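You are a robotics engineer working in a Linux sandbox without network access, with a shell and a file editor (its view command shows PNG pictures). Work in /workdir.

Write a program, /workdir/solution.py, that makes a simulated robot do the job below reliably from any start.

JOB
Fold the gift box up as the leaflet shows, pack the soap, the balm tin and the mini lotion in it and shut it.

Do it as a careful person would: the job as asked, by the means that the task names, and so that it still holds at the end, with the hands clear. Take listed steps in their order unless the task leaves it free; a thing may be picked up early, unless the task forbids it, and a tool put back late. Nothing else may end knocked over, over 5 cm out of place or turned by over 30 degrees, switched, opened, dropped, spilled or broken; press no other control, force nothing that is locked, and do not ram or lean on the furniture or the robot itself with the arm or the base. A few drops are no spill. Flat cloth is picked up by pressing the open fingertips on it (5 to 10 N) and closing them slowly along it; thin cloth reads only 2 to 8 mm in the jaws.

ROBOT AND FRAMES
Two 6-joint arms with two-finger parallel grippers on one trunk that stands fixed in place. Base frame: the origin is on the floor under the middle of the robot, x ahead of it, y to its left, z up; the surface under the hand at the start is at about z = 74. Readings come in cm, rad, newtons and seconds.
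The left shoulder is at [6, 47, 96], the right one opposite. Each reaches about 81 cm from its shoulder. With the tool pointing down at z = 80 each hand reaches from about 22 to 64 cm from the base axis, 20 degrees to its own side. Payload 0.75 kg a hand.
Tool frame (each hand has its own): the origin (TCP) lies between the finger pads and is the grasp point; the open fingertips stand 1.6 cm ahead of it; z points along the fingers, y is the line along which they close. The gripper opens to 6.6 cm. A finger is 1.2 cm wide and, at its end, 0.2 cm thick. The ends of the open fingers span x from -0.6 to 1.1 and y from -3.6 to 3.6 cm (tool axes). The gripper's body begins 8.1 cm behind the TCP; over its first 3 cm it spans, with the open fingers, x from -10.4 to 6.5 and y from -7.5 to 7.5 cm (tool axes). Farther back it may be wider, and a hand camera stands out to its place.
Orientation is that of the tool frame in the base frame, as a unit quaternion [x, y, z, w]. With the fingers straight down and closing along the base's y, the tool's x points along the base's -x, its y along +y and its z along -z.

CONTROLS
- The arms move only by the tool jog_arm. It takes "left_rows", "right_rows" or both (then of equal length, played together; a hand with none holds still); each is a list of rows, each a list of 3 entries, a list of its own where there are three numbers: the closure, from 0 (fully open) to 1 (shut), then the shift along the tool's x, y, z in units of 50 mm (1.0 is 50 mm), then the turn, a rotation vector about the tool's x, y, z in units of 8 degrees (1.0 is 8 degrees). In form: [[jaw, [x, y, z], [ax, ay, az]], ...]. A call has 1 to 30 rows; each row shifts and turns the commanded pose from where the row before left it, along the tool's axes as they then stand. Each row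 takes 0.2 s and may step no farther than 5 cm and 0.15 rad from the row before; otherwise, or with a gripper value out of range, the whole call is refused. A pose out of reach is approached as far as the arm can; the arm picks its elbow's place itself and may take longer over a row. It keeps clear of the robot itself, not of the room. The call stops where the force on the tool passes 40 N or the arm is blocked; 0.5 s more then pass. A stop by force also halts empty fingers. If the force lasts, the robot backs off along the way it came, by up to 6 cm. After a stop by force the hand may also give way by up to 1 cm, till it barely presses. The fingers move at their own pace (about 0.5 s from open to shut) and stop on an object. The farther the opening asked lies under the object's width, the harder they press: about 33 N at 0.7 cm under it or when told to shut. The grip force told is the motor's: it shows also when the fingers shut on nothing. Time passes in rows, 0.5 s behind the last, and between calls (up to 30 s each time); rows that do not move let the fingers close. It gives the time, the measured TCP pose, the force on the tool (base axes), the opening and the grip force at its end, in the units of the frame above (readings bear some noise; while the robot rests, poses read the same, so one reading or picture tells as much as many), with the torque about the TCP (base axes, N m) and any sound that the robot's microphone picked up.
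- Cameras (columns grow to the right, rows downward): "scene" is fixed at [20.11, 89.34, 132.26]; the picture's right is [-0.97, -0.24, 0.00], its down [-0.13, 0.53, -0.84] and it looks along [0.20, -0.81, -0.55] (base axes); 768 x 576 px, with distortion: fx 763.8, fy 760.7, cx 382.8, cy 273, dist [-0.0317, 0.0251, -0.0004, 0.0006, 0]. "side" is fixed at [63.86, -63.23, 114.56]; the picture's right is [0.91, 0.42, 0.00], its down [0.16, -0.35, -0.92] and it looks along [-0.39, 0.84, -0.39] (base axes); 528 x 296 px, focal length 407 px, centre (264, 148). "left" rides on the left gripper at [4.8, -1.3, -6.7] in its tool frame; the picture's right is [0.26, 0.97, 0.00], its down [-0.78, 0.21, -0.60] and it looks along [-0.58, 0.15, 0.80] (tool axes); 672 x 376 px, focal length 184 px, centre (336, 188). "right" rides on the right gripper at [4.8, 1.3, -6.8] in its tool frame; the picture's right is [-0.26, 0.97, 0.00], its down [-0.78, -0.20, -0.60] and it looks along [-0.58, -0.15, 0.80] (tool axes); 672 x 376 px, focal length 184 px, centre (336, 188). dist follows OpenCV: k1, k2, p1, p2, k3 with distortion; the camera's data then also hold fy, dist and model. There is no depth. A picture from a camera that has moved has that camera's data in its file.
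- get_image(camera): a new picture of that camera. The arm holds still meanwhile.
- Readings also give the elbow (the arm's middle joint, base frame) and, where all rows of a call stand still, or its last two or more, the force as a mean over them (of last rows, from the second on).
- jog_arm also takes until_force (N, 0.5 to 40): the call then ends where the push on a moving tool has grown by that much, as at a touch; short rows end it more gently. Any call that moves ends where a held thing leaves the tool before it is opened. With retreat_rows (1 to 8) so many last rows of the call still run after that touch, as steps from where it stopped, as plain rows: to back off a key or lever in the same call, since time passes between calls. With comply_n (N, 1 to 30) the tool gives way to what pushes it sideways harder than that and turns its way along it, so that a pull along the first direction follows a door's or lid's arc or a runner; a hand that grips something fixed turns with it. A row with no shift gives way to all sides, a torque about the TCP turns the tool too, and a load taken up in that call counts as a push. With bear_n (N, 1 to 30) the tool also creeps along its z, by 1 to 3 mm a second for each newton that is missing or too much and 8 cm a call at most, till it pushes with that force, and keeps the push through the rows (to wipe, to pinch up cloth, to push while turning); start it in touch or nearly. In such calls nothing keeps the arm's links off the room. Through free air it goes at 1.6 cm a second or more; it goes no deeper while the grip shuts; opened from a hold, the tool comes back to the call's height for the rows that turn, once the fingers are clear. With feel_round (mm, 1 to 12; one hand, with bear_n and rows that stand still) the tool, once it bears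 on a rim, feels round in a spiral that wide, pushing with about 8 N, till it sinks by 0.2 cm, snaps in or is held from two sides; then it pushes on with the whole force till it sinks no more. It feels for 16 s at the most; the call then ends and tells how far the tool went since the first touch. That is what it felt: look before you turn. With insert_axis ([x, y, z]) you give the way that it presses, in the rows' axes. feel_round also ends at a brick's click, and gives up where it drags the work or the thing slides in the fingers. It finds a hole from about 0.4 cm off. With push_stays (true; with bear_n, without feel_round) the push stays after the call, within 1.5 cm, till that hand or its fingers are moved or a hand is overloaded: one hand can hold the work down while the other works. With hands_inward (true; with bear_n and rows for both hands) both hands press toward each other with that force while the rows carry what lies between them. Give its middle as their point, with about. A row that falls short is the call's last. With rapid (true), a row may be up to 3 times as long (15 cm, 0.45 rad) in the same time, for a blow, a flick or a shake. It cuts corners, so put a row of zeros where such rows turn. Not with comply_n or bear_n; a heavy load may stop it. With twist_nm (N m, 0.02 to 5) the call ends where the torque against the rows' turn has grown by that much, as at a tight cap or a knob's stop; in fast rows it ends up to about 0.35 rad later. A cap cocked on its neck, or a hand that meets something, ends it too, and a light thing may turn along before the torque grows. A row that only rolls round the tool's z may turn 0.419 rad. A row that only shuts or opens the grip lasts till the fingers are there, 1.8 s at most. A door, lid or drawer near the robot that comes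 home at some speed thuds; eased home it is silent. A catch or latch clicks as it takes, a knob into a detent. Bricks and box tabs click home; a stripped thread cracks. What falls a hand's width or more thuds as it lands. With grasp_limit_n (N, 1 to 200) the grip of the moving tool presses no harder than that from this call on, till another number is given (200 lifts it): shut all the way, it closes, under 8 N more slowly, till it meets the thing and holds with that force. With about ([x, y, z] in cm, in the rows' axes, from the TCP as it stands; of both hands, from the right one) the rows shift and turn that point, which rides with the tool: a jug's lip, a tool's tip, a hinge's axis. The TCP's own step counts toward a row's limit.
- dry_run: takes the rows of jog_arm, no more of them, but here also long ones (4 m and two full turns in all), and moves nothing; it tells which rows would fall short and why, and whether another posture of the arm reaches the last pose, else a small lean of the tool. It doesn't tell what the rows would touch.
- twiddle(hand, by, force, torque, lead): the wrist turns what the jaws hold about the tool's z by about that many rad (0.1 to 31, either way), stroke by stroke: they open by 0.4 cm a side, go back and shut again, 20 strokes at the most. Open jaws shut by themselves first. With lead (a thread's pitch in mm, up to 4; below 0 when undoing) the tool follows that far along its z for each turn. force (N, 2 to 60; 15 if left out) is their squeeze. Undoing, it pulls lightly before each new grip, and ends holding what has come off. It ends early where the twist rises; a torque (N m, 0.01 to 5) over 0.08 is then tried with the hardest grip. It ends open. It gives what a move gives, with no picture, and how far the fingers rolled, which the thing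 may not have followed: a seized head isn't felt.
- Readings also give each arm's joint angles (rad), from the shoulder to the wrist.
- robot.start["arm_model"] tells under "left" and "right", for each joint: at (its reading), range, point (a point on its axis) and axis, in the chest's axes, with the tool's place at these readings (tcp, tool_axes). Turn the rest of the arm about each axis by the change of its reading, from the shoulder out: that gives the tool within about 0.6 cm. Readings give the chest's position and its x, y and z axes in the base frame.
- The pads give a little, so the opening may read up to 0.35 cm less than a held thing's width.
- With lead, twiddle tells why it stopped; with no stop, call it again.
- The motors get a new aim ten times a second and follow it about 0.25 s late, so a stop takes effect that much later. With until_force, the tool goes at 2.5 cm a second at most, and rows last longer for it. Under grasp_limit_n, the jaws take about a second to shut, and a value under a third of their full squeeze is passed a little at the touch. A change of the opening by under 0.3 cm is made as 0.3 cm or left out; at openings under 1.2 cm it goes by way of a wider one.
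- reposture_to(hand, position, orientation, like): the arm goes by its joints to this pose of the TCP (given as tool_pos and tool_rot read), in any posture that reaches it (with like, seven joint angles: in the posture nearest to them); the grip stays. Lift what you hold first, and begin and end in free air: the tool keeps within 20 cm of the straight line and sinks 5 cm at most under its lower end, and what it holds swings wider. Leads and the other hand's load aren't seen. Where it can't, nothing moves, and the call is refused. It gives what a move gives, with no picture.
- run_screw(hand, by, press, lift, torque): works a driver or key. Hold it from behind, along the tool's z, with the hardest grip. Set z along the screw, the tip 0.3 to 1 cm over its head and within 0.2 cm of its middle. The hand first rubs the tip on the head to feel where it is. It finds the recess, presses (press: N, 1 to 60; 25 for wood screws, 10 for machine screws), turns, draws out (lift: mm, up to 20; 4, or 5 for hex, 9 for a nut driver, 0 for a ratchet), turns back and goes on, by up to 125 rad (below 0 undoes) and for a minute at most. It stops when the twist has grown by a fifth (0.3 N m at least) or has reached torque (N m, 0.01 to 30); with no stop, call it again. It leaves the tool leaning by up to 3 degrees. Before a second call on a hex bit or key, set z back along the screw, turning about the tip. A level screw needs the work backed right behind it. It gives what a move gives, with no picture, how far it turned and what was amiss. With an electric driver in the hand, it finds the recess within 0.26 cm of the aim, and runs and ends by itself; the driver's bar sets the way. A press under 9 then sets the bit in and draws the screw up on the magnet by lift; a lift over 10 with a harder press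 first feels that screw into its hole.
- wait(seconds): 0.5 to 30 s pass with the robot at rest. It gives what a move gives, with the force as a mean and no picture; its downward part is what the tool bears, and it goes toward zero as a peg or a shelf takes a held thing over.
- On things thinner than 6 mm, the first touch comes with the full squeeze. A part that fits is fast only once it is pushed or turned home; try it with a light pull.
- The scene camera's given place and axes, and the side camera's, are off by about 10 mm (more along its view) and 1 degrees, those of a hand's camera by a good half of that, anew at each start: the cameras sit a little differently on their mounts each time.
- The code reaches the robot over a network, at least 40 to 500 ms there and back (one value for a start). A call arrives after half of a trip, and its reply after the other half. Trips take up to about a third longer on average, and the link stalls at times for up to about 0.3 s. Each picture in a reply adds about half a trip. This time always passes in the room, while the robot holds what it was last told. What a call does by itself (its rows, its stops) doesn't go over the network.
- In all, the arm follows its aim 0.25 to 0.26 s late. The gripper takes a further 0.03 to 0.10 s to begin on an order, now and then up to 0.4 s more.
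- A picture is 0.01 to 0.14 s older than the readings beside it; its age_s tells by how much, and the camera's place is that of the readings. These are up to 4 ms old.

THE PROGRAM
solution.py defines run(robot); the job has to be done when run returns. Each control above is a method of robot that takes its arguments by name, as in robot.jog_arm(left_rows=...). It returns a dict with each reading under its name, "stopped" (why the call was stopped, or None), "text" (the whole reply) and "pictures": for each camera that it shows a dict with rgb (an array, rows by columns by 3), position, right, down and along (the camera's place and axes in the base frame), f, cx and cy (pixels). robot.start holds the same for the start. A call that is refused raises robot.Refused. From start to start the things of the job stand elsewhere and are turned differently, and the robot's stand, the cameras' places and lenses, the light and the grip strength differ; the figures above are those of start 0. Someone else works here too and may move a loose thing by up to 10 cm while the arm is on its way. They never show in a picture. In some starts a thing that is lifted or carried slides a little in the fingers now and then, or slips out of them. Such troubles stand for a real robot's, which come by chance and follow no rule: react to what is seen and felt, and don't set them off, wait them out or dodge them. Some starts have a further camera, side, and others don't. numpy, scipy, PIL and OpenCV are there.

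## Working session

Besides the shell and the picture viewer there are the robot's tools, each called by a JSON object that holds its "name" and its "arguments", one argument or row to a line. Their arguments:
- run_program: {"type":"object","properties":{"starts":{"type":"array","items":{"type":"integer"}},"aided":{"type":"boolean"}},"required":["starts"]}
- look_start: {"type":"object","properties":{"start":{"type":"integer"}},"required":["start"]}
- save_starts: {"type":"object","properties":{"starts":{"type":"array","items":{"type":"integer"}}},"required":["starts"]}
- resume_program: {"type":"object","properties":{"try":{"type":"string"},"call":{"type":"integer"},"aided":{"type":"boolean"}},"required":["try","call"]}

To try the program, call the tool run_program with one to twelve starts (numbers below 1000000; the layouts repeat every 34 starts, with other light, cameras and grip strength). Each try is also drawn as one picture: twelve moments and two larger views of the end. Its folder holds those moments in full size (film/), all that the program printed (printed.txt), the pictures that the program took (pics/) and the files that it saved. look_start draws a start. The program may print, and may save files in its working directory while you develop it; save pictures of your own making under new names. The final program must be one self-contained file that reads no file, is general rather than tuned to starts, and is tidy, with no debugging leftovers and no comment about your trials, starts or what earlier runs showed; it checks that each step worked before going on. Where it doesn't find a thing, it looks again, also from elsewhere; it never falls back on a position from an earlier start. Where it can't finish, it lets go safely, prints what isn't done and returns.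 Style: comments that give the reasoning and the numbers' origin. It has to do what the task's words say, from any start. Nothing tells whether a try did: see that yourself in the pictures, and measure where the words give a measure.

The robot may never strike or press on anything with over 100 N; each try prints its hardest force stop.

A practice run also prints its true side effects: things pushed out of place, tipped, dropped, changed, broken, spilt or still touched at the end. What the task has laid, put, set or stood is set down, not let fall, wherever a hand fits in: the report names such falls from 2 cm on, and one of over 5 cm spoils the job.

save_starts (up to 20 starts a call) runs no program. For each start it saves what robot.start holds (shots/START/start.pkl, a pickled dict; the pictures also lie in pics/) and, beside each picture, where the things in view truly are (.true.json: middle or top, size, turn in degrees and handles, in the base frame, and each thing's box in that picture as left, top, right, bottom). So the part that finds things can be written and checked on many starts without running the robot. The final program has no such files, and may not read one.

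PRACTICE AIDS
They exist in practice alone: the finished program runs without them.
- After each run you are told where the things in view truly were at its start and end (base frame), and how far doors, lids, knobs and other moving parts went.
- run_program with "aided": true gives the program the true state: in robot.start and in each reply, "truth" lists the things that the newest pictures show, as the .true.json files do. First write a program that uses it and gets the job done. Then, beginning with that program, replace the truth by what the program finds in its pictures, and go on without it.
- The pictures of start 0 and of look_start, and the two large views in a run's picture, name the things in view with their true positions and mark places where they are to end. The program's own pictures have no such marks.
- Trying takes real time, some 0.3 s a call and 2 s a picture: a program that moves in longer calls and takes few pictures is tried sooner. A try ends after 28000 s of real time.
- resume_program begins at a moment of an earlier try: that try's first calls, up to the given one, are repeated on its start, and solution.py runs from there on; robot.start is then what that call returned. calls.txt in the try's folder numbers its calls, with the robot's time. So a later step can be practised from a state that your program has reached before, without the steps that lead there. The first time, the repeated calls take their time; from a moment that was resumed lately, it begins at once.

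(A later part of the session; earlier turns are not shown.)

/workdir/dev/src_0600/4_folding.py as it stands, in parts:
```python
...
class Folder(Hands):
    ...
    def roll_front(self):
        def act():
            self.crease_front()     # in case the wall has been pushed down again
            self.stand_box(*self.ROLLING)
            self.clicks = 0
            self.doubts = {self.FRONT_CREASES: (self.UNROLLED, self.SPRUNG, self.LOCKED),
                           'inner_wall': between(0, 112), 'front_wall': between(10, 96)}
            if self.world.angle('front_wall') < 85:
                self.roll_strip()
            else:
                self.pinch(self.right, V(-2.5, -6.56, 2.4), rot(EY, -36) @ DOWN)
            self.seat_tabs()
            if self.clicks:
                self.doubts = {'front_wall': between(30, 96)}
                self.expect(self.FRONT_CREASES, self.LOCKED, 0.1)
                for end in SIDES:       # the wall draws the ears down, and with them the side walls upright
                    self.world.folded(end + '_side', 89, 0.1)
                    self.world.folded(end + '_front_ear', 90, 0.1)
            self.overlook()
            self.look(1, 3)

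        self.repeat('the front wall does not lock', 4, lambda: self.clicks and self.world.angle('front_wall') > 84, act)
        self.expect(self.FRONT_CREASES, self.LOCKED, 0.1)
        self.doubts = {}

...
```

```bash
cd /workdir && sed -n 270,509p src/5_job.py
```

```text
            self.shove(name, under + EZ * GOODS[name][0][2] / 2, rz(yaw), 0)
            return False
        # Gently and low, in case it slips out: 1.2 cm over the walls, or over the other things.
        height = self.local(under + grip)[2] + (6.2 if self.inside(under) or self.inside(goal) else 3.5)
        try:
            self.lift_to(arm, goal, put, height)
            self.check_grip(arm, name)
            self.set_down(arm, self.local(goal + grip), self.B.T @ put)
        except Bumped:
            if arm.opening == 0 and arm.width > 2:
                arm.restart(arm.sent)
                self.lift_to(arm, under, pick, height)
                self.set_down(arm, self.local(under + grip), self.B.T @ pick)
            raise
        finally:
            self.last_known[name] = self.base(self.at(arm, measured=True))
        return True

    def advance(self, name, found):
        """Bring a thing one stage on. Gives where it is then seen, and whether it was set down in the box.

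        Only the right hand reaches the board and only the left one stands upright over the box, so they relay.
        What has fallen into the box, or lies amiss there, is taken out and packed anew.
        """
        left, right = self.arms
        goal = self.base((*self.PLACES[name], CARD))
        arm = left if self.plan(left, name, *found, goal) else right
        boxing = arm is left and not self.inside(found[0])
        if not boxing:
            self.park(left)
            goal = self.bare_spot()
        if arm is left:
            self.park(right)
        for _ in range(3):
            was, plan = found[0], self.plan(arm, name, *found, goal)
            if not plan:
                if arm is right:
                    self.turn_lengthwise(name, *found)
                return self.spot(self.picture(arm.hand), name, was), False
            if self.hemmed_in(name, was, plan[0]):
                self.shove(name, was + EZ * GOODS[name][0][2] / 2, self.B if name == 'tin' else rz(found[1]), 1)
                return None, False
            found = self.hover(arm, name, was, plan[0])
            if not found:
                break
            plan = self.plan(arm, name, *found, goal)
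            if plan and norm((found[0] - was)[:2]) < 1.5:
                if arm is left:
                    self.check_box()
                if not self.carry(arm, name, *found, goal, *plan):
                    return None, False
                if arm is left:
                    self.check_box()
                return self.spot(self.picture(arm.hand), name, goal), boxing
        return found, False

    def pack_good(self, name):
        found = None
        for _ in range(14):
            try:
                self.stand_box(*self.STAND)
                found, boxed = self.advance(name, found or self.locate(name))
                if boxed and found and self.lies_packed(name, *found):
                    return
            except Bumped:
                found = None
                self.let_go()
                self.look_at_lid()

    def pack(self):
        """All three are looked at in the end; if one isn't in, those that lie off their places are packed anew."""
        astray = list(GOODS)
        for _ in range(3):
            for name in astray:
                self.pack_good(name)
            self.up(self.left)
            self.left.travel(self.base((0, 2, 14)), self.B @ rz(90) @ DOWN, TIP, OPEN)
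            self.go(settle=True)
            cam = self.picture('left')
            found = {name: self.spot(cam, name, self.base((*self.PLACES[name], CARD))) for name in GOODS}
            missing = [name for name in GOODS if not (found[name] and self.lies_packed(name, *found[name]))]
            if not missing:
                return
            astray = [name for name in GOODS
                      if name in missing or norm(self.local(found[name][0])[:2] - self.PLACES[name]) > 1]
        raise Stuck(f'the {missing[0]} is not in the box')

    # ---- shutting. Angles are the lid's against the table: 0 is wide open, 180 shut.

    @staticmethod
    def on_lid(angle, radius, gap=0, bent=0):
        """A point over the lid's outside. The back wall rises with the lid till it meets its ears, at 87."""
        return (V(0, HALF_Y, CARD / 2) + rot(EX, min(angle - bent, 87)) @ EY * BACK
                + rot(EX, angle) @ V(0, radius, -CARD / 2 - gap))

    def lid_push(self, angle, start=45, back=0, bent=0):
        """The left hand's front finger on the lid, ever nearer its crease, which leaves room for the right hand.

        A lid that is bent already would fold on before the back wall rises, and land its wings on the ears:
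        that one is pushed close to its crease till the wall is up.
        """
        radius = np.interp(angle - bent, *(((80, 92), (2, 5.3)) if bent else ((50, 145), (11.5, 5.3))))
        R = rot(EX, -np.interp(angle, (50, 90, 150, 168), (52, 44, 44, 38))) @ DOWN
        push = np.interp(angle - start, (0, 45), (0, 20)) / max(radius, 5.3)
        return dict(point=self.on_lid(angle, radius, 0, bent), R=R, tip=TIP - EY * np.sign(R[1, 1]) * 3.5,
                    force=rot(EX, angle) @ EZ * push - EY * back)

    def push_flap(self, lid, heading, force, gap=0, n=2):
        """The right fingertip on the flap, as far out as the front wall lets it.

        It pushes toward the lid's crease, so that the lid is neither drawn shut nor open.
        """
        edge, Q = self.on_lid(lid, LID, -CARD / 2), rot(EX, heading)
        point = edge + Q @ V(0, min(2.9, edge[2] - 6.3), -CARD / 2 - gap)
        self.to(self.right, point, tip=TIP - EX * np.interp(heading, (215, 235), (0, 0.6)),
                force=force * unit(self.on_lid(lid, 0) - point), n=n)

    LID_HAND = lean(-10, -45)       # the right hand, leaning out of the lid's way
    LID_CREASES = ('back_wall', 'lid', 'flap')
    # Their angles when shut, ajar, sprung open late with the flap bent back or not, and sprung open early.
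    LID_RESTS = ((87, 92, 88), (87, 77, 88), (52, 54, 25), (52, 48, 60), (48, 25, 60), (42, 0, 60))

    def lower_lid(self):
        """The left hand brings the lid over till the wings dip in, while the right one holds the box back."""
        left, right = self.arms
        (_, along, normal), start, bent = self.lid(), self.lid_angle(), self.world.angle('lid')
        bent *= bent > 25
        first = self.lid_push(start, start, bent=bent)
        self.over(left, first['point'] + 4.5 * along - 2.5 * normal, first['R'], first['tip'], OPEN, 21)
        self.to(left, first['point'] - 2 * normal)
        self.go(settle=True)
        self.over(right, (0, -6.55, 5.8), self.LID_HAND, lowest_tip(self.LID_HAND), 0)
        self.to(right, (0, -6.55, 4.95), force=-18 * EZ)
        self.go()
        for share in np.linspace(0, 1, 13):
            self.to(left, **self.lid_push(start + (max(144, bent + 92) - start) * share, start, bent=bent), n=2)
            self.to(right, force=(0, np.interp(share, (0, 0.45, 0.75, 1), (1, 5, 5, 1)), -18), n=2)
        self.go()
        self.to(right)
        self.to(right, (0, -6.55, 6), n=2)      # straight up, or it draws the box along
        self.to(right, (0, -10, 7), n=3)
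        self.go()

    def tuck_flap(self, start):
        """The flap rests too far out to clear the front wall, so it is held past square while the lid goes down.

        The left hand's rear finger then stands behind the back wall and takes the push.
        """
        left, right = self.arms
        heading = start + self.world.angle('flap')
        self.to(left, **self.lid_push(start), n=5)
        self.to(right, (0, -11, 11))
        self.go(settle=True)
        self.push_flap(start, heading, 0, gap=1.2, n=None)
        self.go(settle=True)
        for share in np.linspace(0, 1, 6):
            self.push_flap(start, heading + (262 - heading) * share, 7 * share)
            self.to(left, **self.lid_push(start, back=4 * share), n=2)
        self.go()
        for angle in np.linspace(start, 166, 5)[1:]:        # at 163 the flap's edge passes the wall's top
            self.push_flap(angle, np.interp(angle, (150, 162), (262, 270)), 8, n=3)
            self.to(left, **self.lid_push(angle, back=5), n=3)
        # The pushed flap props the lid up by some degrees, so the push eases and the lid sinks before the finger goes.
        self.push_flap(166, 270, 3, n=6)
        self.to(left, **self.lid_push(171, back=3), n=3)
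        self.go()
        self.to(right, (0, -8, 8))
        self.to(left, **self.lid_push(171), n=3)
        self.to(right, (0, -7.5, 10))
        self.to(right, self.on_lid(170, 11.3, 1.2), tip=lowest_tip(self.LID_HAND))
        self.go()
        self.to(right, self.on_lid(170, 11.3))
        self.go()
        self.to(left, self.at(left) + (0, 1, 1.5), n=4)

    def press_lid(self):
        """Nothing stops the lid at the rim, so it is pressed only till it is level. Tells whether it got there."""
        right, level = self.right, self.on_lid(180, 11.5)
        for force in (1, 3, 5):
            self.to(right, level, force=-force * EZ, n=6)
            self.go()
            above = self.at(right, measured=True)[2] - level[2]
            if above < 0.35 or above > 2.8:     # so high, the flap stands on the wall
                break
        if above < 0.6:
            self.robot.wait(seconds=5)
        self.up(right, 12)
        self.up(self.left, 14)
        self.go()
        return above < 0.6

    def lid_angle(self):
        return self.world.angle('back_wall') + self.world.angle('lid')

    def shut(self):
        level = False

        def act():
            nonlocal level
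            if self.lid_angle() < 90:
                self.stand_box(*self.STAND)
            level, start = False, self.lid_angle()
            self.doubts = {self.LID_CREASES: self.LID_RESTS, 'back_wall': between(32, 88), 'lid': between(0, 96),
                           'flap': between(14, 94)}     # a flap that lands on the wall is bent back
            if start < 140:
                self.lower_lid()
            else:
                R = rot(EX, -40) @ DOWN
                self.over(self.left, self.on_lid(150, 5.3) + (0, 1, 1), R, TIP - EY * np.sign(R[1, 1]) * 3.5, OPEN, 14)
                self.over(self.right, (0, -11, 11), self.LID_HAND, TIP, 0, 11)
            self.tuck_flap(np.clip(start, 150, 163))
            level = self.press_lid()
            self.expect(self.LID_CREASES, self.LID_RESTS[0 if level else 1], 3)
            self.park(self.right)
            self.look_at_lid()

        self.park(self.right)
        self.look_at_lid()
        # The finger tells that the lid got level, the pictures that it stayed: they show that to about 8 degrees.
        self.repeat('the lid is not shut', 4, lambda: level and self.lid_angle() > 167, act)

    def clear(self):
        self.park(self.left, 22)
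        self.park(self.right)

    STEPS = ('survey', 'place_blank', 'raise_sides', 'fold_ears', 'crease_front', 'roll_front', 'raise_back',
             'fold_lid_tabs', 'pack', 'shut', 'clear')


def run(robot):
    job = Job(robot)
    for k, step in enumerate(job.STEPS):
        try:
            getattr(job, step)()
        except Exception as trouble:        # whatever it is, the hands must not stay on the box
            with contextlib.suppress(robot.Refused):
                job.let_go()
            print(f'Stopped: {trouble}. Not done: {", ".join(job.STEPS[k:]).replace("_", " ")}.')
            return
    print('The box is folded, packed and shut.')
run32: rest 85 seen after 143 max; run33: dwell does NOT raise set (checking why)
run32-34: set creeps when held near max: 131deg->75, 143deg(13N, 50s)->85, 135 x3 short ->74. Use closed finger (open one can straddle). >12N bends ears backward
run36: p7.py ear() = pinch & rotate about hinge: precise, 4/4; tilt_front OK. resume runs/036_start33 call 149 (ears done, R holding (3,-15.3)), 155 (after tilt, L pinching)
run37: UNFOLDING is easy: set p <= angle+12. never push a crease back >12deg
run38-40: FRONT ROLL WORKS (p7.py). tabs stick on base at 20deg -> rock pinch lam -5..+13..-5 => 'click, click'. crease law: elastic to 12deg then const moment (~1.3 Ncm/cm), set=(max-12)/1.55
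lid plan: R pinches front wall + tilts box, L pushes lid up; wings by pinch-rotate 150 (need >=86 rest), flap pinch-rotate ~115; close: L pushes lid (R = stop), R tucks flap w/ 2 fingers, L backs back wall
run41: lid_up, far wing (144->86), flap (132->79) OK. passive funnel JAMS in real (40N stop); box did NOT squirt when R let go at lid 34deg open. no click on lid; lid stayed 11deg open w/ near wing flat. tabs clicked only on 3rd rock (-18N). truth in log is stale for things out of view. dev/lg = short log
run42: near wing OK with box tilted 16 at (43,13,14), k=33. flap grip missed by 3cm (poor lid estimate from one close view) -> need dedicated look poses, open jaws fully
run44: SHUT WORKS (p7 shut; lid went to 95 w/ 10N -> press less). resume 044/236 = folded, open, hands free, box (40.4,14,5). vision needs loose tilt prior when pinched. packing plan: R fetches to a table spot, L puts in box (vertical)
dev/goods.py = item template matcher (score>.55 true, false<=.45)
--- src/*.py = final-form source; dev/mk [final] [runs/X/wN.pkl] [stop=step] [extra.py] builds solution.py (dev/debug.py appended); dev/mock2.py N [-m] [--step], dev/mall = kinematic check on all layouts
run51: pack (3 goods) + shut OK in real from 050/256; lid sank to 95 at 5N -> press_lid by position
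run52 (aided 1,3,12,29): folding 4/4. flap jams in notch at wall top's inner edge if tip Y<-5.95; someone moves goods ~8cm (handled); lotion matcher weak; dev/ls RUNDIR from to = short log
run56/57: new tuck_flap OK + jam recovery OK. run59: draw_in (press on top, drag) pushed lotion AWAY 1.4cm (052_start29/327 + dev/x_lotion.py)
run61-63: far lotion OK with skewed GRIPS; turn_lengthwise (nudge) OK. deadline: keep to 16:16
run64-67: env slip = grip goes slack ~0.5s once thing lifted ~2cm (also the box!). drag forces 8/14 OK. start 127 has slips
```

```bash
cd /workdir && dev/ls runs/109_start258 "== .*roll_front" "== .*raise_back" | cut -c1-220 | head -120; cat dev/debug.py | head -80
```

```text
== #199 t=419 roll_front
-- #199 t=419 try: the front wall does not lock
#202 hold<roll_strip l -0.4,4.9,-0.1 e 0.1,0.6,-0.3 F -1,3,16 w0.00 | 0.0,0.1,0.0 fw=34  
#206 roll_strip<act2 r -2.6,-4.8,1.9 e -0.1,0.1,0.0 F -6,0,2 w2.83 | 0.0,0.0,0.0 iw=62 wt=97  
#207 seat_tabs<act2 l -0.4,4.7,-0.0 e 0.1,0.4,-0.3 F 1,1,6 w0.00 r -2.4,-6.6,2.2 e 0.1,-0.1,-0.2 F 4,4,-3 w0.85 g21 | 0.2,-0.1,1.0 iw=109 wt=71  
#208 seat_tabs<act2 r -2.4,-6.6,2.3 e 0.1,-0.1,-0.1 F 3,4,-4 w0.85 g21 | 0.2,-0.1,1.0 iw=109 wt=71  
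#211 seat_tabs<act2 l 6.2,-6.3,5.0 e -0.1,-0.2,-0.1 F 3,-0,16 w0.00 | 0.1,0.0,1.0 T1 iw=108 wt=72  
#212 seat_tabs<act2 l 6.2,-6.3,5.0 e -0.1,-0.2,-0.1 F 2,-0,23 w0.00 | 0.1,0.0,1.0 T1 iw=107 wt=73  
#213 seat_tabs<act2 l 6.2,-6.3,5.0 e -0.1,-0.2,-0.1 F -0,1,27 w0.00 | 0.1,0.0,1.0 T1 iw=106 wt=74  
#214 seat_tabs<act2 l 6.2,-6.3,4.9 e -0.1,-0.2,-0.2 F 3,-3,4 w0.00 | 0.0,0.0,1.0 T1 iw=104 wt=76  
#215 seat_tabs<act2 l 9.0,0.0,10.2 e -0.0,0.0,0.2 F 2,-3,-2 w0.00 | 0.0,0.0,1.0 T1 iw=104 wt=76  
#216 seat_tabs<act2 r -5.5,-6.3,9.1 e -0.1,0.3,0.1 F 1,1,-2 | 0.1,0.0,1.0 iw=103 wt=76  
#219 LOOK LSLSLS at 38.6,12.1,12.4 iw=103 OFF wt+10 | 0.0,0.1,0.6 iw=103 wt=76
-- #219 t=462 try: the front wall does not lock
#222 pinch<act2 r -2.3,-6.2,2.4 e 0.2,0.4,-0.0 F 1,-1,1 w0.90 g8 | 0.0,0.3,0.6 iw=104 wt=76  
#223 seat_tabs<act2 l 0.1,12.4,25.0 e 0.1,0.1,0.0 F 2,-2,1 r -2.4,-6.1,2.7 e 0.1,0.5,0.3 F 1,0,1 w0.90 g7 | -0.1,0.4,0.6 iw=104 wt=76  
#224 seat_tabs<act2 r -2.5,-6.1,2.7 e 0.0,0.5,0.3 F -1,-0,1 w0.88 g12 | -0.2,0.3,0.6 iw=104 wt=76  
#227 seat_tabs<act2 l 6.0,-4.7,3.0 e -0.3,0.8,-2.1 F -1,1,1 w0.00 | -0.2,0.3,0.6 iw=104 wt=76  
#228 seat_tabs<act2 l 9.3,-0.1,9.8 e 0.3,-0.1,-0.2 F 5,-5,-1 w0.00 | -0.2,0.3,-0.4 iw=104 wt=76  
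#229 seat_tabs<act2 r -5.7,-6.1,8.9 e -0.3,0.5,-0.1 F 1,0,-2 | -0.2,0.3,-0.4 iw=103 wt=76  
#232 LOOK LSLSLS at 38.5,12.2,12.2 iw=103 OFF wt+10 | -0.1,0.2,-0.2 iw=103 wt=76
-- #232 t=491 try: the front wall does not lock
#235 pinch<act2 r -2.3,-6.4,2.4 e 0.2,0.1,0.0 F -2,-3,2 w0.85 g19 | -0.1,0.1,0.8 iw=104 wt=76  
#236 seat_tabs<act2 l -0.0,12.0,24.9 e -0.0,0.1,-0.0 F 2,-2,0 r -2.2,-6.3,2.6 e 0.3,0.3,0.2 F 1,-1,1 w0.85 g20 | 0.0,0.3,0.8 iw=104 wt=76  
#237 seat_tabs<act2 r -2.2,-6.3,2.6 e 0.3,0.3,0.2 F 0,-0,3 w0.85 g19 | -0.1,0.3,0.8 iw=104 wt=76  
#240 seat_tabs<act2 l 6.1,-5.5,4.7 e -0.2,0.3,-0.4 F 1,1,16 w0.00 | -0.1,0.3,0.8 T1 iw=104  
#241 seat_tabs<act2 l 6.1,-5.5,4.6 e -0.2,0.3,-0.5 F -1,2,22 w0.00 | -0.1,0.3,0.8 T1  
#242 seat_tabs<act2 l 5.1,-4.4,1.4 e -1.2,1.3,-3.7 F -4,3,13 w0.00 | 0.0,0.3,0.8 heard: click, click 
#243 seat_tabs<act2 l 5.0,-4.4,1.3 e -1.3,1.3,-3.8 F -3,3,4 w0.00 r -2.2,-6.3,2.5 e 0.3,0.3,0.1 F -1,-1,-0 w2.16 | 0.0,0.3,0.8  
#244 seat_tabs<act2 l 8.9,-0.1,9.6 e -0.1,-0.1,-0.4 F 5,-4,-2 w0.00 | 0.3,-0.0,0.8  
#245 seat_tabs<act2 r -5.5,-6.3,9.0 e -0.1,0.3,0.0 F -0,0,-3 w2.46 | 0.3,-0.0,0.8  
#248 LOOK LSLSLS at 38.8,12.1,12.4 OFF wt+8 iw-7 | -0.0,0.2,0.6 wt=80
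== #248 t=520 raise_back


# ================================================================ development only
import sys, pickle, base64
np.set_printoptions(precision=2, suppress=True, linewidth=200)
_log = open('log.txt', 'w')
def log(*a): print(*a, file=_log, flush=True)
RESUME = None
D = dict(calls=0, T={}, t0=None, step=0, text='', t=0)
def _short(n): return 'gw' if n == 'far_wing' else ''.join(w[0] for w in n.split('_'))
_f = lambda v, d=1: ','.join(f'{x:.{d}f}' for x in v)
class Spy:
    def __init__(s, r): s.r, s.start, s.Refused = r, r.start, r.Refused; s.note(r.start)
    def note(s, r):
        D['t'] = r.get('t', D['t'])
        for t in D['T'].values(): t['old'] = 1
        for t in r.get('truth') or []:
            D['T'][t['name'].replace('gift box ', '').replace('right', 'far').replace('left', 'near').replace('lid wing', 'wing').replace('tuck ', '').replace('lid flap', 'flap').replace('balm ', '').replace('mini ', '').replace(' ', '_')] = dict(t)
    def __getattr__(s, n):
        def call(**k):
            r = getattr(s.r, n)(**k); D['calls'] += 1; s.note(r); D['last'] = r if n != 'get_image' else D.get('last')
            D['text'] += ' '.join(l for l in r['text'].split('\n') if l and not l.startswith(('t:', 't ', 'left_', 'right_', 'chest', 'left joints', 'right joints', 'stops so'))) if n != 'get_image' else ''
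            return r
        return call
def _truth(j):
    T = D['T']
    if 'gift_box' not in T: return ''
    b = T['gift_box']; e = V(*b['centre'][:2], b['yaw']) - V(*j.origin[:2], j.world.yaw)
    if D['t0'] is not None: e -= D['t0']
    return _f(e) + (f" T{b['tilt']}" if b['tilt'] else '') + ' ' + ' '.join(f"{_short(n)}={t['now']:.0f}" + '?' * t.get('old', 0) for n, t in sorted(T.items()) if 'now' in t and abs(t['now']) > 2.5)
def _who():
    f = sys._getframe(2); names = []
    while f and len(names) < 2:
        if f.f_code.co_name not in ('act', '<lambda>', '_go', '_look', '_repeat', 'repeat', 'fold'): names.append(f.f_code.co_name)
        f = f.f_back
    return '<'.join(names)
_go0, _look0, _repeat0, _fit0, _find0, _pg0 = Hands.go, Hands.look, Folder.repeat, World.fit, find_good, Job.pack_good
def _go(s, settle=False, **k):
    arms = [a for a in s.arms if a.rows]; who = _who(); goal = {a: a.meant for a in arms}; err = ''
    try: return _go0(s, settle, **k)
    except Bumped as e: err = f' BUMPED {e}'; raise
    finally:
        if arms and (err or D['text'] or settle and max(norm(a.pose(a.q)[0] - a.pose(goal[a])[0]) for a in arms) > 1.3 or not who.startswith(('over<', 'park', 'overlook', 'calibrate'))):
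            out = f"#{D['calls']} {who}"
            for a in arms:
                now = s.at(a, measured=True); p, R = a.pose(goal[a])
                out += f" {a.hand[0]} {_f(now)} e {_f(now - (p + R @ a.tip - s.origin) @ s.B)} F {_f(V(*D['last'][a.hand + '_contact_force']) @ s.B, 0)}" + (f" w{a.width:.2f}" if a.width < 6.4 else '') + (f" g{D['last'][a.hand + '_grip_force']:.0f}" if 0.5 < a.width < 1.5 else '')
            log(out, '|', _truth(s), D['text'][:300], err)
        D['text'] = ''
def _fit(w, cam, *a):
    ok = _fit0(w, cam, *a); D['fits'] = D.get('fits', '') + (cam['name'][0].upper() if ok else cam['name'][0] + '!'); return ok
_ex0 = World.explain
def _explain(w, cams, doubts, wide):
    pickle.dump(dict(x=w.x, P=w.P, mount=w.mount, doubts=doubts, wide=wide, T=D['T'], t0=D['t0'], cams=[{k: v for k, v in c.items() if k != 'tone'} for c in cams]), open(f"ex{D['calls']}.pkl", 'wb'))
    return _ex0(w, cams, doubts, wide)
World.explain = _explain
def _look(s, *a, **k):
    D['fits'] = ''
    try: _look0(s, *a, **k)
    finally:
        W = s.world; T = D['T']; bad = [f"{_short(n)}{W.angle(n) - T[n]['now']:+.0f}" for n in CREASES if n in T and not T[n].get('old') and abs(W.angle(n) - T[n]['now']) > 4]
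        log(f"#{D['calls']} LOOK {D['fits']} at {_f((*s.origin[:2], W.yaw))}", ' '.join(f'{_short(n)}={W.angle(n):.0f}' for n in (s.doubts or CREASES) if isinstance(n, str) if s.doubts or abs(W.angle(n)) > 2.5), 'OFF ' + ' '.join(bad) if bad else '', '|', _truth(s))
_cb0 = Job.check_box
def _cb(s):
    D['fits'] = ''
    try: _cb0(s)
    finally:
        if '!' in D['fits']: log(f"#{D['calls']} CHECK {D['fits']}")
Job.check_box = _cb
def _findgood(cam, name, around, span, *a):
    r = _find0(cam, name, around, span, *a); t = D['T'].get(name)
    if span < 2 or span > 2 and r is not None: log(f"#{D['calls']} FIND {name} {cam['name']} span {span} z {around[2]:.1f}", 'none' if r is None else f'{_f(r[0])} yaw {r[1]:.0f}', f"| {_f(V(*t['centre']) - V(*(D['t0'][:2] if D['t0'] is not None else (0, 0)), 0))} yaw {t['yaw']} T{t.get('tilt')}{'?' * t.get('old', 0)}" if t else '')
    return r
def _save(j, tag, more=None):
    W = j.world
    pickle.dump(dict(x=W.x, P=W.P, mount=W.mount, cal=W.calibrating, arms=[{k: v for k, v in a.__dict__.items() if k != 'world'} for a in j.arms], origin=j.origin, B=j.B,
                     pinch=j.pinching and j.pinching.hand, attrs={k: v for k, v in j.__dict__.items() if k not in ('robot', 'world', 'left', 'right', 'arms', 'pinching')}, D={k: v for k, v in D.items() if k != 'last'}, more=more), open(f"{tag}{D['calls']}.pkl", 'wb'))
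def _repeat(s, what, tries, done, act):
    def act2(): _save(s, 'w'); log(f"-- #{D['calls']} t={D['t']:.0f} try: {what}"); return act()
    return _repeat0(s, what, tries, done, act2)
```

```bash
cd /workdir && sed -i "s/self.repeat('the front wall does not lock', 4,/self.repeat('the front wall does not lock', 6,/" src/4_folding.py && dev/mk final && wc solution.py && awk 'length>120' solution.py | wc -l && grep -n -i -E "truth|pickle|open\(|log\(|debug|start [0-9]|run [0-9]|trial|TODO" solution.py; cp -r src dev/src_0630
```

```text
  2111  14170 106140 solution.py
0
574:    r, g, b = np.moveaxis(np.log(rgb.astype(np.float32) + 12), -1, 0)
```

{"name": "run_program", "arguments": {
  "starts": [1000]
}}

```text
start 1000: the program ran to its end; ended at 807 s after 384 calls; force stops 0; side effects: none; picture: runs/110_start1000/film.png
truly, at the start (base frame, cm): gift box middle [34.3, 4.9, 74.1], turned -6.0 degrees; soap middle [46.5, -30.7, 75.9], turned -118.0 degrees; gift box inside top [34.3, 5.0, 74.3], turned -6.0 degrees; balm tin middle [38.7, -26.5, 75.8], turned -134.0 degrees; mini lotion middle [32.0, -20.7, 75.9], turned -39.0 degrees; parts board middle [39.3, -25.7, 74.4], turned -124.0 degrees; gift box front wall middle [33.2, -4.4, 74.1], turned to -0.0 degrees (shut 90.0, open 0.0); gift box wall top middle [32.9, -7.1, 74.1], turned to -0.0 degrees (shut 90.0, open 0.0); gift box right side middle [45.3, 3.6, 74.1], turned to 0.0 degrees (shut 90.0, open 0.0); gift box inner wall middle [32.6, -9.8, 74.1], turned to 0.0 degrees (shut 90.0, open 0.0); gift box right front ear middle [44.2, -5.8, 74.1], turned to -0.0 degrees (shut 90.0, open 0.0); gift box back wall middle [35.3, 14.1, 74.1], turned to -0.0 degrees (shut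 90.0, open 0.0); gift box left side middle [23.3, 6.1, 74.1], turned to 0.0 degrees (shut 90.0, open 0.0); gift box left front ear middle [22.2, -3.3, 74.1], turned to -0.0 degrees (shut 90.0, open 0.0); gift box right back ear middle [46.3, 12.8, 74.1], turned to 0.0 degrees (shut 90.0, open 0.0); gift box left back ear middle [24.4, 15.3, 74.1], turned to 0.0 degrees (shut 90.0, open 0.0)
truly, at the end (base frame, cm): gift box middle [38.9, 17.2, 74.1], turned 14.0 degrees; soap middle [36.0, 14.7, 75.4], turned 10.0 degrees; gift box inside top [38.9, 17.3, 74.3], turned 14.0 degrees; balm tin middle [43.5, 16.9, 75.3], turned -34.0 degrees; mini lotion middle [38.4, 21.0, 75.4], turned 105.0 degrees; parts board middle [39.3, -25.7, 74.4], turned -124.0 degrees; gift box back wall middle [37.2, 24.0, 76.6], turned to 87.5 degrees (shut 90.0, open 0.0); gift box left back ear middle [31.5, 22.1, 76.6], turned to 89.6 degrees (shut 90.0, open 0.0); gift box right back ear middle [43.1, 25.0, 76.6], turned to 89.6 degrees (shut 90.0, open 0.0); gift box lid middle [38.8, 17.8, 78.9], turned to 93.1 degrees (shut 90.0, open 0.0); gift box left lid wing middle [30.8, 15.5, 77.1], turned to 87.7 degrees (shut 90.0, open 0.0); gift box right lid wing middle [46.8, 19.6, 77.1], turned to 87.7 degrees (shut 90.0, open 0.0); gift box left side middle [30.5, 15.0, 76.6], turned to 89.3 degrees (shut 90.0, open 0.0); gift box right side middle [47.3, 19.3, 76.6], turned to 89.3 degrees (shut 90.0, open 0.0); gift box wall top middle [40.6, 10.8, 79.0], turned to 88.6 degrees (shut 90.0, open 0.0); gift box lid flap middle [40.4, 11.6, 76.8], turned to 86.6 degrees (shut 90.0, open 0.0)
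truly, parts that move: gift box front wall turns from 90 (shut) to 0 (open) degrees: -0 at the start, -1.2 to 90.6 on the way, 89.4 at the end; gift box wall top turns from 90 (shut) to 0 (open) degrees: -0 at the start, -0.3 to 97.2 on the way, 88.6 at the end; gift box right side turns from 90 (shut) to 0 (open) degrees: 0 at the start, 0 to 142 on the way, 89.3 at the end; gift box inner wall turns from 90 (shut) to 0 (open) degrees: 0 at the start, 0 to 107.7 on the way, 90.5 at the end; gift box right front ear turns from 90 (shut) to 0 (open) degrees: -0 at the start, -16.5 to 149.6 on the way, 89.6 at the end; gift box back wall turns from 90 (shut) to 0 (open) degrees: -0 at the start, -1.4 to 90.5 on the way, 87.5 at the end; gift box left side turns from 90 (shut) to 0 (open) degrees: 0 at the start, 0 to 142.9 on the way, 89.3 at the end; gift box left front ear turns from 90 (shut) to 0 (open) degrees: -0 at the start, -19.2 to 150.5 on the way, 89.6 at the end
The box is folded, packed and shut.
```

View /workdir/runs/110_start1000/film.png

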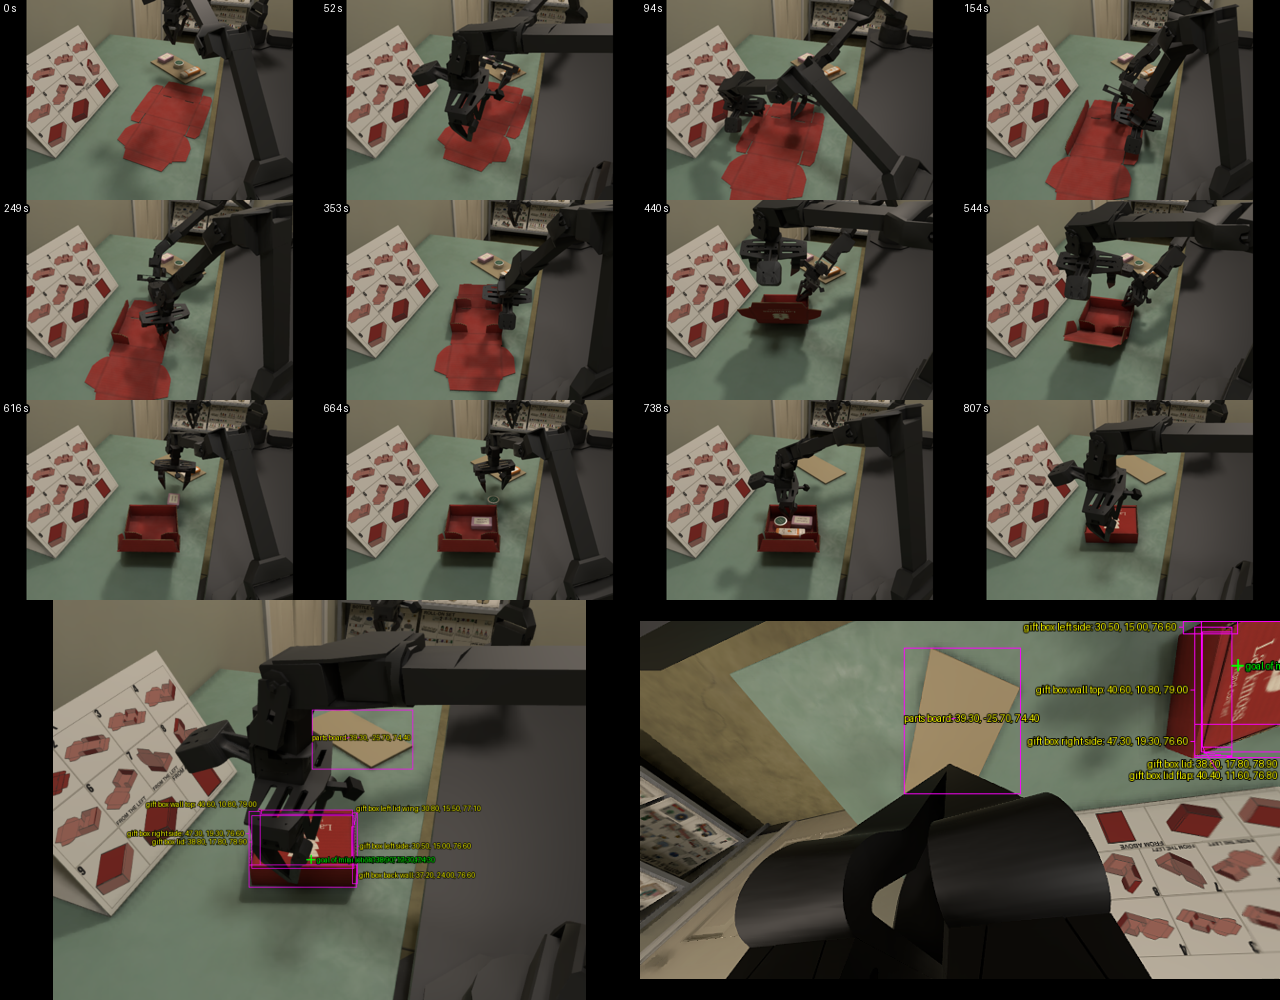

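{"name": "run_program", "arguments": {
  "starts": [1001,1002,1003,1004,1005,1006,1007,1008,1009,1010,1011,1012]
}}

```text
start 1001: the program ran to its end; ended at 817 s after 400 calls; force stops 0; side effects: none; picture: runs/111_start1001/film.png
truly, at the start (base frame, cm): gift box middle [36.4, 10.1, 74.1], turned -20.0 degrees; soap middle [33.8, -16.1, 75.9], turned 14.0 degrees; gift box inside top [36.5, 10.3, 74.3], turned -20.0 degrees; balm tin middle [35.9, -24.7, 75.8], turned -2.0 degrees; mini lotion middle [36.1, -33.5, 75.9], turned 93.0 degrees; gift box front wall middle [33.2, 1.4, 74.1], turned to -0.0 degrees (shut 90.0, open 0.0); gift box wall top middle [32.2, -1.2, 74.1], turned to -0.0 degrees (shut 90.0, open 0.0); gift box inner wall middle [31.3, -3.7, 74.1], turned to 0.0 degrees (shut 90.0, open 0.0); gift box right front ear middle [43.5, -2.7, 74.1], turned to -0.0 degrees (shut 90.0, open 0.0); gift box right side middle [46.8, 6.2, 74.1], turned to 0.0 degrees (shut 90.0, open 0.0); gift box left front ear middle [22.8, 5.1, 74.1], turned to -0.0 degrees (shut 90.0, open 0.0); gift box left side middle [26.1, 14.0, 74.1], turned to 0.0 degrees (shut 90.0, open 0.0); parts board middle [34.9, -24.8, 74.4], turned 8.0 degrees; gift box back wall middle [39.7, 18.8, 74.1], turned to -0.0 degrees (shut 90.0, open 0.0); gift box right back ear middle [50.0, 14.9, 74.1], turned to 0.0 degrees (shut 90.0, open 0.0); gift box left back ear middle [29.3, 22.6, 74.1], turned to 0.0 degrees (shut 90.0, open 0.0)
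truly, at the end (base frame, cm): gift box middle [39.1, 16.5, 74.1], turned 13.0 degrees; soap middle [35.9, 14.3, 75.4], turned 12.0 degrees; gift box inside top [39.1, 16.7, 74.3], turned 13.0 degrees; balm tin middle [43.8, 16.4, 75.3], turned 93.0 degrees; mini lotion middle [38.9, 20.6, 75.4], turned -76.0 degrees; parts board middle [34.9, -24.8, 74.4], turned 8.0 degrees; gift box back wall middle [37.5, 23.4, 76.6], turned to 87.5 degrees (shut 90.0, open 0.0); gift box left back ear middle [31.7, 21.6, 76.6], turned to 89.6 degrees (shut 90.0, open 0.0); gift box right back ear middle [43.4, 24.3, 76.6], turned to 89.6 degrees (shut 90.0, open 0.0); gift box lid middle [38.9, 17.2, 78.9], turned to 93.0 degrees (shut 90.0, open 0.0); gift box left lid wing middle [30.9, 15.0, 77.1], turned to 87.7 degrees (shut 90.0, open 0.0); gift box right lid wing middle [47.0, 18.9, 77.1], turned to 87.7 degrees (shut 90.0, open 0.0); gift box left side middle [30.6, 14.5, 76.6], turned to 89.3 degrees (shut 90.0, open 0.0); gift box right side middle [47.5, 18.6, 76.6], turned to 89.3 degrees (shut 90.0, open 0.0); gift box wall top middle [40.6, 10.1, 79.0], turned to 87.8 degrees (shut 90.0, open 0.0); gift box lid flap middle [40.4, 10.9, 76.9], turned to 86.7 degrees (shut 90.0, open 0.0)
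truly, parts that move: gift box front wall turns from 90 (shut) to 0 (open) degrees: -0 at the start, -2.3 to 90.6 on the way, 89.4 at the end; gift box wall top turns from 90 (shut) to 0 (open) degrees: -0 at the start, -0.3 to 95.9 on the way, 87.8 at the end; gift box inner wall turns from 90 (shut) to 0 (open) degrees: 0 at the start, 0 to 108.9 on the way, 91.3 at the end; gift box right front ear turns from 90 (shut) to 0 (open) degrees: -0 at the start, -13.7 to 150.1 on the way, 89.6 at the end; gift box right side turns from 90 (shut) to 0 (open) degrees: 0 at the start, 0 to 141.1 on the way, 89.3 at the end; gift box left front ear turns from 90 (shut) to 0 (open) degrees: -0 at the start, -20.2 to 149.8 on the way, 89.6 at the end; gift box left side turns from 90 (shut) to 0 (open) degrees: 0 at the start, 0 to 143.3 on the way, 89.3 at the end; gift box back wall turns from 90 (shut) to 0 (open) degrees: -0 at the start, -1.3 to 90.5 on the way, 87.5 at the end
The box is folded, packed and shut.

start 1002: the program ran to its end; ended at 980 s after 398 calls; force stops 0; side effects: none; picture: runs/111_start1002/film.png
truly, at the start (base frame, cm): gift box middle [46.4, 6.4, 74.1], turned 0.0 degrees; soap middle [46.7, -19.5, 75.9], turned -89.0 degrees; gift box inside top [46.4, 6.6, 74.3], turned 0.0 degrees; balm tin middle [37.8, -19.7, 75.8], turned -105.0 degrees; mini lotion middle [29.2, -17.9, 75.9], turned -10.0 degrees; parts board middle [37.9, -18.7, 74.4], turned -95.0 degrees; gift box inner wall middle [46.5, -8.4, 74.1], turned to 0.0 degrees (shut 90.0, open 0.0); gift box left side middle [35.3, 6.3, 74.1], turned to 0.0 degrees (shut 90.0, open 0.0); gift box wall top middle [46.5, -5.7, 74.1], turned to -0.0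 degrees (shut 90.0, open 0.0); gift box left back ear middle [35.3, 15.6, 74.1], turned to 0.0 degrees (shut 90.0, open 0.0); gift box left front ear middle [35.4, -3.2, 74.1], turned to -0.0 degrees (shut 90.0, open 0.0); gift box front wall middle [46.5, -2.9, 74.1], turned to -0.0 degrees (shut 90.0, open 0.0); gift box left lid wing middle [36.2, 24.7, 74.1], turned to 0.0 degrees (shut 90.0, open 0.0); gift box right front ear middle [57.5, -3.0, 74.1], turned to -0.0 degrees (shut 90.0, open 0.0); gift box back wall middle [46.3, 15.7, 74.1], turned to -0.0 degrees (shut 90.0, open 0.0); gift box lid middle [46.2, 24.5, 74.1], turned to 0.0 degrees (shut 90.0, open 0.0)
truly, at the end (base frame, cm): gift box middle [39.1, 17.2, 74.1], turned 13.0 degrees; soap middle [36.4, 14.9, 75.4], turned 10.0 degrees; gift box inside top [39.0, 17.4, 74.3], turned 13.0 degrees; balm tin middle [43.5, 16.9, 75.3], turned -14.0 degrees; mini lotion middle [38.4, 21.1, 75.4], turned 103.0 degrees; parts board middle [37.9, -18.7, 74.4], turned -95.0 degrees; gift box back wall middle [37.5, 24.1, 76.6], turned to 87.7 degrees (shut 90.0, open 0.0); gift box left back ear middle [31.8, 22.3, 76.6], turned to 89.6 degrees (shut 90.0, open 0.0); gift box right back ear middle [43.4, 25.0, 76.6], turned to 89.6 degrees (shut 90.0, open 0.0); gift box lid middle [38.9, 17.9, 78.7], turned to 94.4 degrees (shut 90.0, open 0.0); gift box left lid wing middle [30.9, 15.9, 76.9], turned to 87.8 degrees (shut 90.0, open 0.0); gift box left side middle [30.6, 15.3, 76.6], turned to 89.6 degrees (shut 90.0, open 0.0); gift box right lid wing middle [47.0, 19.5, 76.9], turned to 87.8 degrees (shut 90.0, open 0.0); gift box right side middle [47.5, 19.2, 76.6], turned to 89.6 degrees (shut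 90.0, open 0.0); gift box wall top middle [40.5, 10.8, 79.0], turned to 90.5 degrees (shut 90.0, open 0.0); gift box lid flap middle [40.4, 11.6, 76.5], turned to 85.3 degrees (shut 90.0, open 0.0)
truly, parts that move: gift box inner wall turns from 90 (shut) to 0 (open) degrees: 0 at the start, 0 to 109.3 on the way, 88.6 at the end; gift box left side turns from 90 (shut) to 0 (open) degrees: 0 at the start, 0 to 146.1 on the way, 89.6 at the end; gift box wall top turns from 90 (shut) to 0 (open) degrees: -0 at the start, -0.3 to 97.1 on the way, 90.5 at the end; gift box left back ear turns from 90 (shut) to 0 (open) degrees: 0 at the start, -27.8 to 150.3 on the way, 89.6 at the end; gift box left front ear turns from 90 (shut) to 0 (open) degrees: -0 at the start, -27.8 to 149.6 on the way, 89.6 at the end; gift box front wall turns from 90 (shut) to 0 (open) degrees: -0 at the start, -1.3 to 90.6 on the way, 89.4 at the end; gift box left lid wing turns from 90 (shut) to 0 (open) degrees: 0 at the start, 0 to 142.4 on the way, 87.8 at the end; gift box right front ear turns from 90 (shut) to 0 (open) degrees: -0 at the start, -22.8 to 148.1 on the way, 89.6 at the end
The box is folded, packed and shut.

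start 1003: the program ran to its end; ended at 848 s after 418 calls; force stops 0; side effects: none; picture: runs/111_start1003/film.png
truly, at the start (base frame, cm): gift box middle [50.4, 20.1, 74.1], turned -1.0 degrees; soap middle [41.8, -24.6, 75.9], turned 165.0 degrees; gift box inside top [50.4, 20.3, 74.3], turned -1.0 degrees; balm tin middle [44.1, -16.0, 75.8], turned 149.0 degrees; mini lotion middle [48.2, -8.2, 75.9], turned -116.0 degrees; parts board middle [45.0, -16.4, 74.4], turned 159.0 degrees; gift box left side middle [39.3, 20.4, 74.1], turned to 0.0 degrees (shut 90.0, open 0.0); gift box left back ear middle [39.6, 29.6, 74.1], turned to 0.0 degrees (shut 90.0, open 0.0); gift box left front ear middle [39.1, 10.9, 74.1], turned to -0.0 degrees (shut 90.0, open 0.0); gift box back wall middle [50.6, 29.4, 74.1], turned to -0.0 degrees (shut 90.0, open 0.0); gift box left lid wing middle [40.8, 38.7, 74.1], turned to 0.0 degrees (shut 90.0, open 0.0); gift box front wall middle [50.1, 10.8, 74.1], turned to -0.0 degrees (shut 90.0, open 0.0); gift box wall top middle [50.1, 8.0, 74.1], turned to -0.0 degrees (shut 90.0, open 0.0); gift box inner wall middle [50.0, 5.3, 74.1], turned to 0.0 degrees (shut 90.0, open 0.0); gift box lid middle [50.8, 38.2, 74.1], turned to -0.0 degrees (shut 90.0, open 0.0); gift box right side middle [61.4, 19.8, 74.1], turned to 0.0 degrees (shut 90.0, open 0.0)
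truly, at the end (base frame, cm): gift box middle [39.8, 16.9, 74.1], turned 13.0 degrees; soap middle [36.5, 14.3, 75.4], turned -172.0 degrees; gift box inside top [39.8, 17.0, 74.3], turned 13.0 degrees; balm tin middle [44.1, 16.7, 75.3], turned -116.0 degrees; mini lotion middle [39.5, 20.6, 75.4], turned -77.0 degrees; parts board middle [45.0, -16.4, 74.4], turned 159.0 degrees; gift box back wall middle [38.2, 23.7, 76.6], turned to 87.4 degrees (shut 90.0, open 0.0); gift box left back ear middle [32.5, 21.9, 76.6], turned to 89.4 degrees (shut 90.0, open 0.0); gift box right back ear middle [44.1, 24.7, 76.6], turned to 89.4 degrees (shut 90.0, open 0.0); gift box lid middle [39.6, 17.6, 78.9], turned to 92.8 degrees (shut 90.0, open 0.0); gift box left lid wing middle [31.6, 15.4, 77.1], turned to 87.7 degrees (shut 90.0, open 0.0); gift box right lid wing middle [47.7, 19.2, 77.1], turned to 87.7 degrees (shut 90.0, open 0.0); gift box left side middle [31.4, 14.9, 76.6], turned to 89.2 degrees (shut 90.0, open 0.0); gift box right side middle [48.2, 18.9, 76.6], turned to 89.2 degrees (shut 90.0, open 0.0); gift box wall top middle [41.3, 10.4, 79.0], turned to 88.0 degrees (shut 90.0, open 0.0); gift box lid flap middle [41.1, 11.3, 76.9], turned to 86.8 degrees (shut 90.0, open 0.0)
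truly, parts that move: gift box left side turns from 90 (shut) to 0 (open) degrees: 0 at the start, 0 to 143.4 on the way, 89.2 at the end; gift box left back ear turns from 90 (shut) to 0 (open) degrees: 0 at the start, -20.5 to 150.2 on the way, 89.4 at the end; gift box left front ear turns from 90 (shut) to 0 (open) degrees: -0 at the start, -20.6 to 150.1 on the way, 89.6 at the end; gift box back wall turns from 90 (shut) to 0 (open) degrees: -0 at the start, -1.3 to 90.5 on the way, 87.4 at the end; gift box left lid wing turns from 90 (shut) to 0 (open) degrees: 0 at the start, 0 to 144.9 on the way, 87.7 at the end; gift box front wall turns from 90 (shut) to 0 (open) degrees: -0 at the start, -0.8 to 90.6 on the way, 89.4 at the end; gift box wall top turns from 90 (shut) to 0 (open) degrees: -0 at the start, -0.3 to 97.5 on the way, 88 at the end; gift box inner wall turns from 90 (shut) to 0 (open) degrees: 0 at the start, 0 to 108.6 on the way, 91.1 at the end
The box is folded, packed and shut.

start 1004: the program ran to its end; ended at 1770 s after 860 calls; force stops 0; side effects: none; picture: runs/111_start1004/film.png
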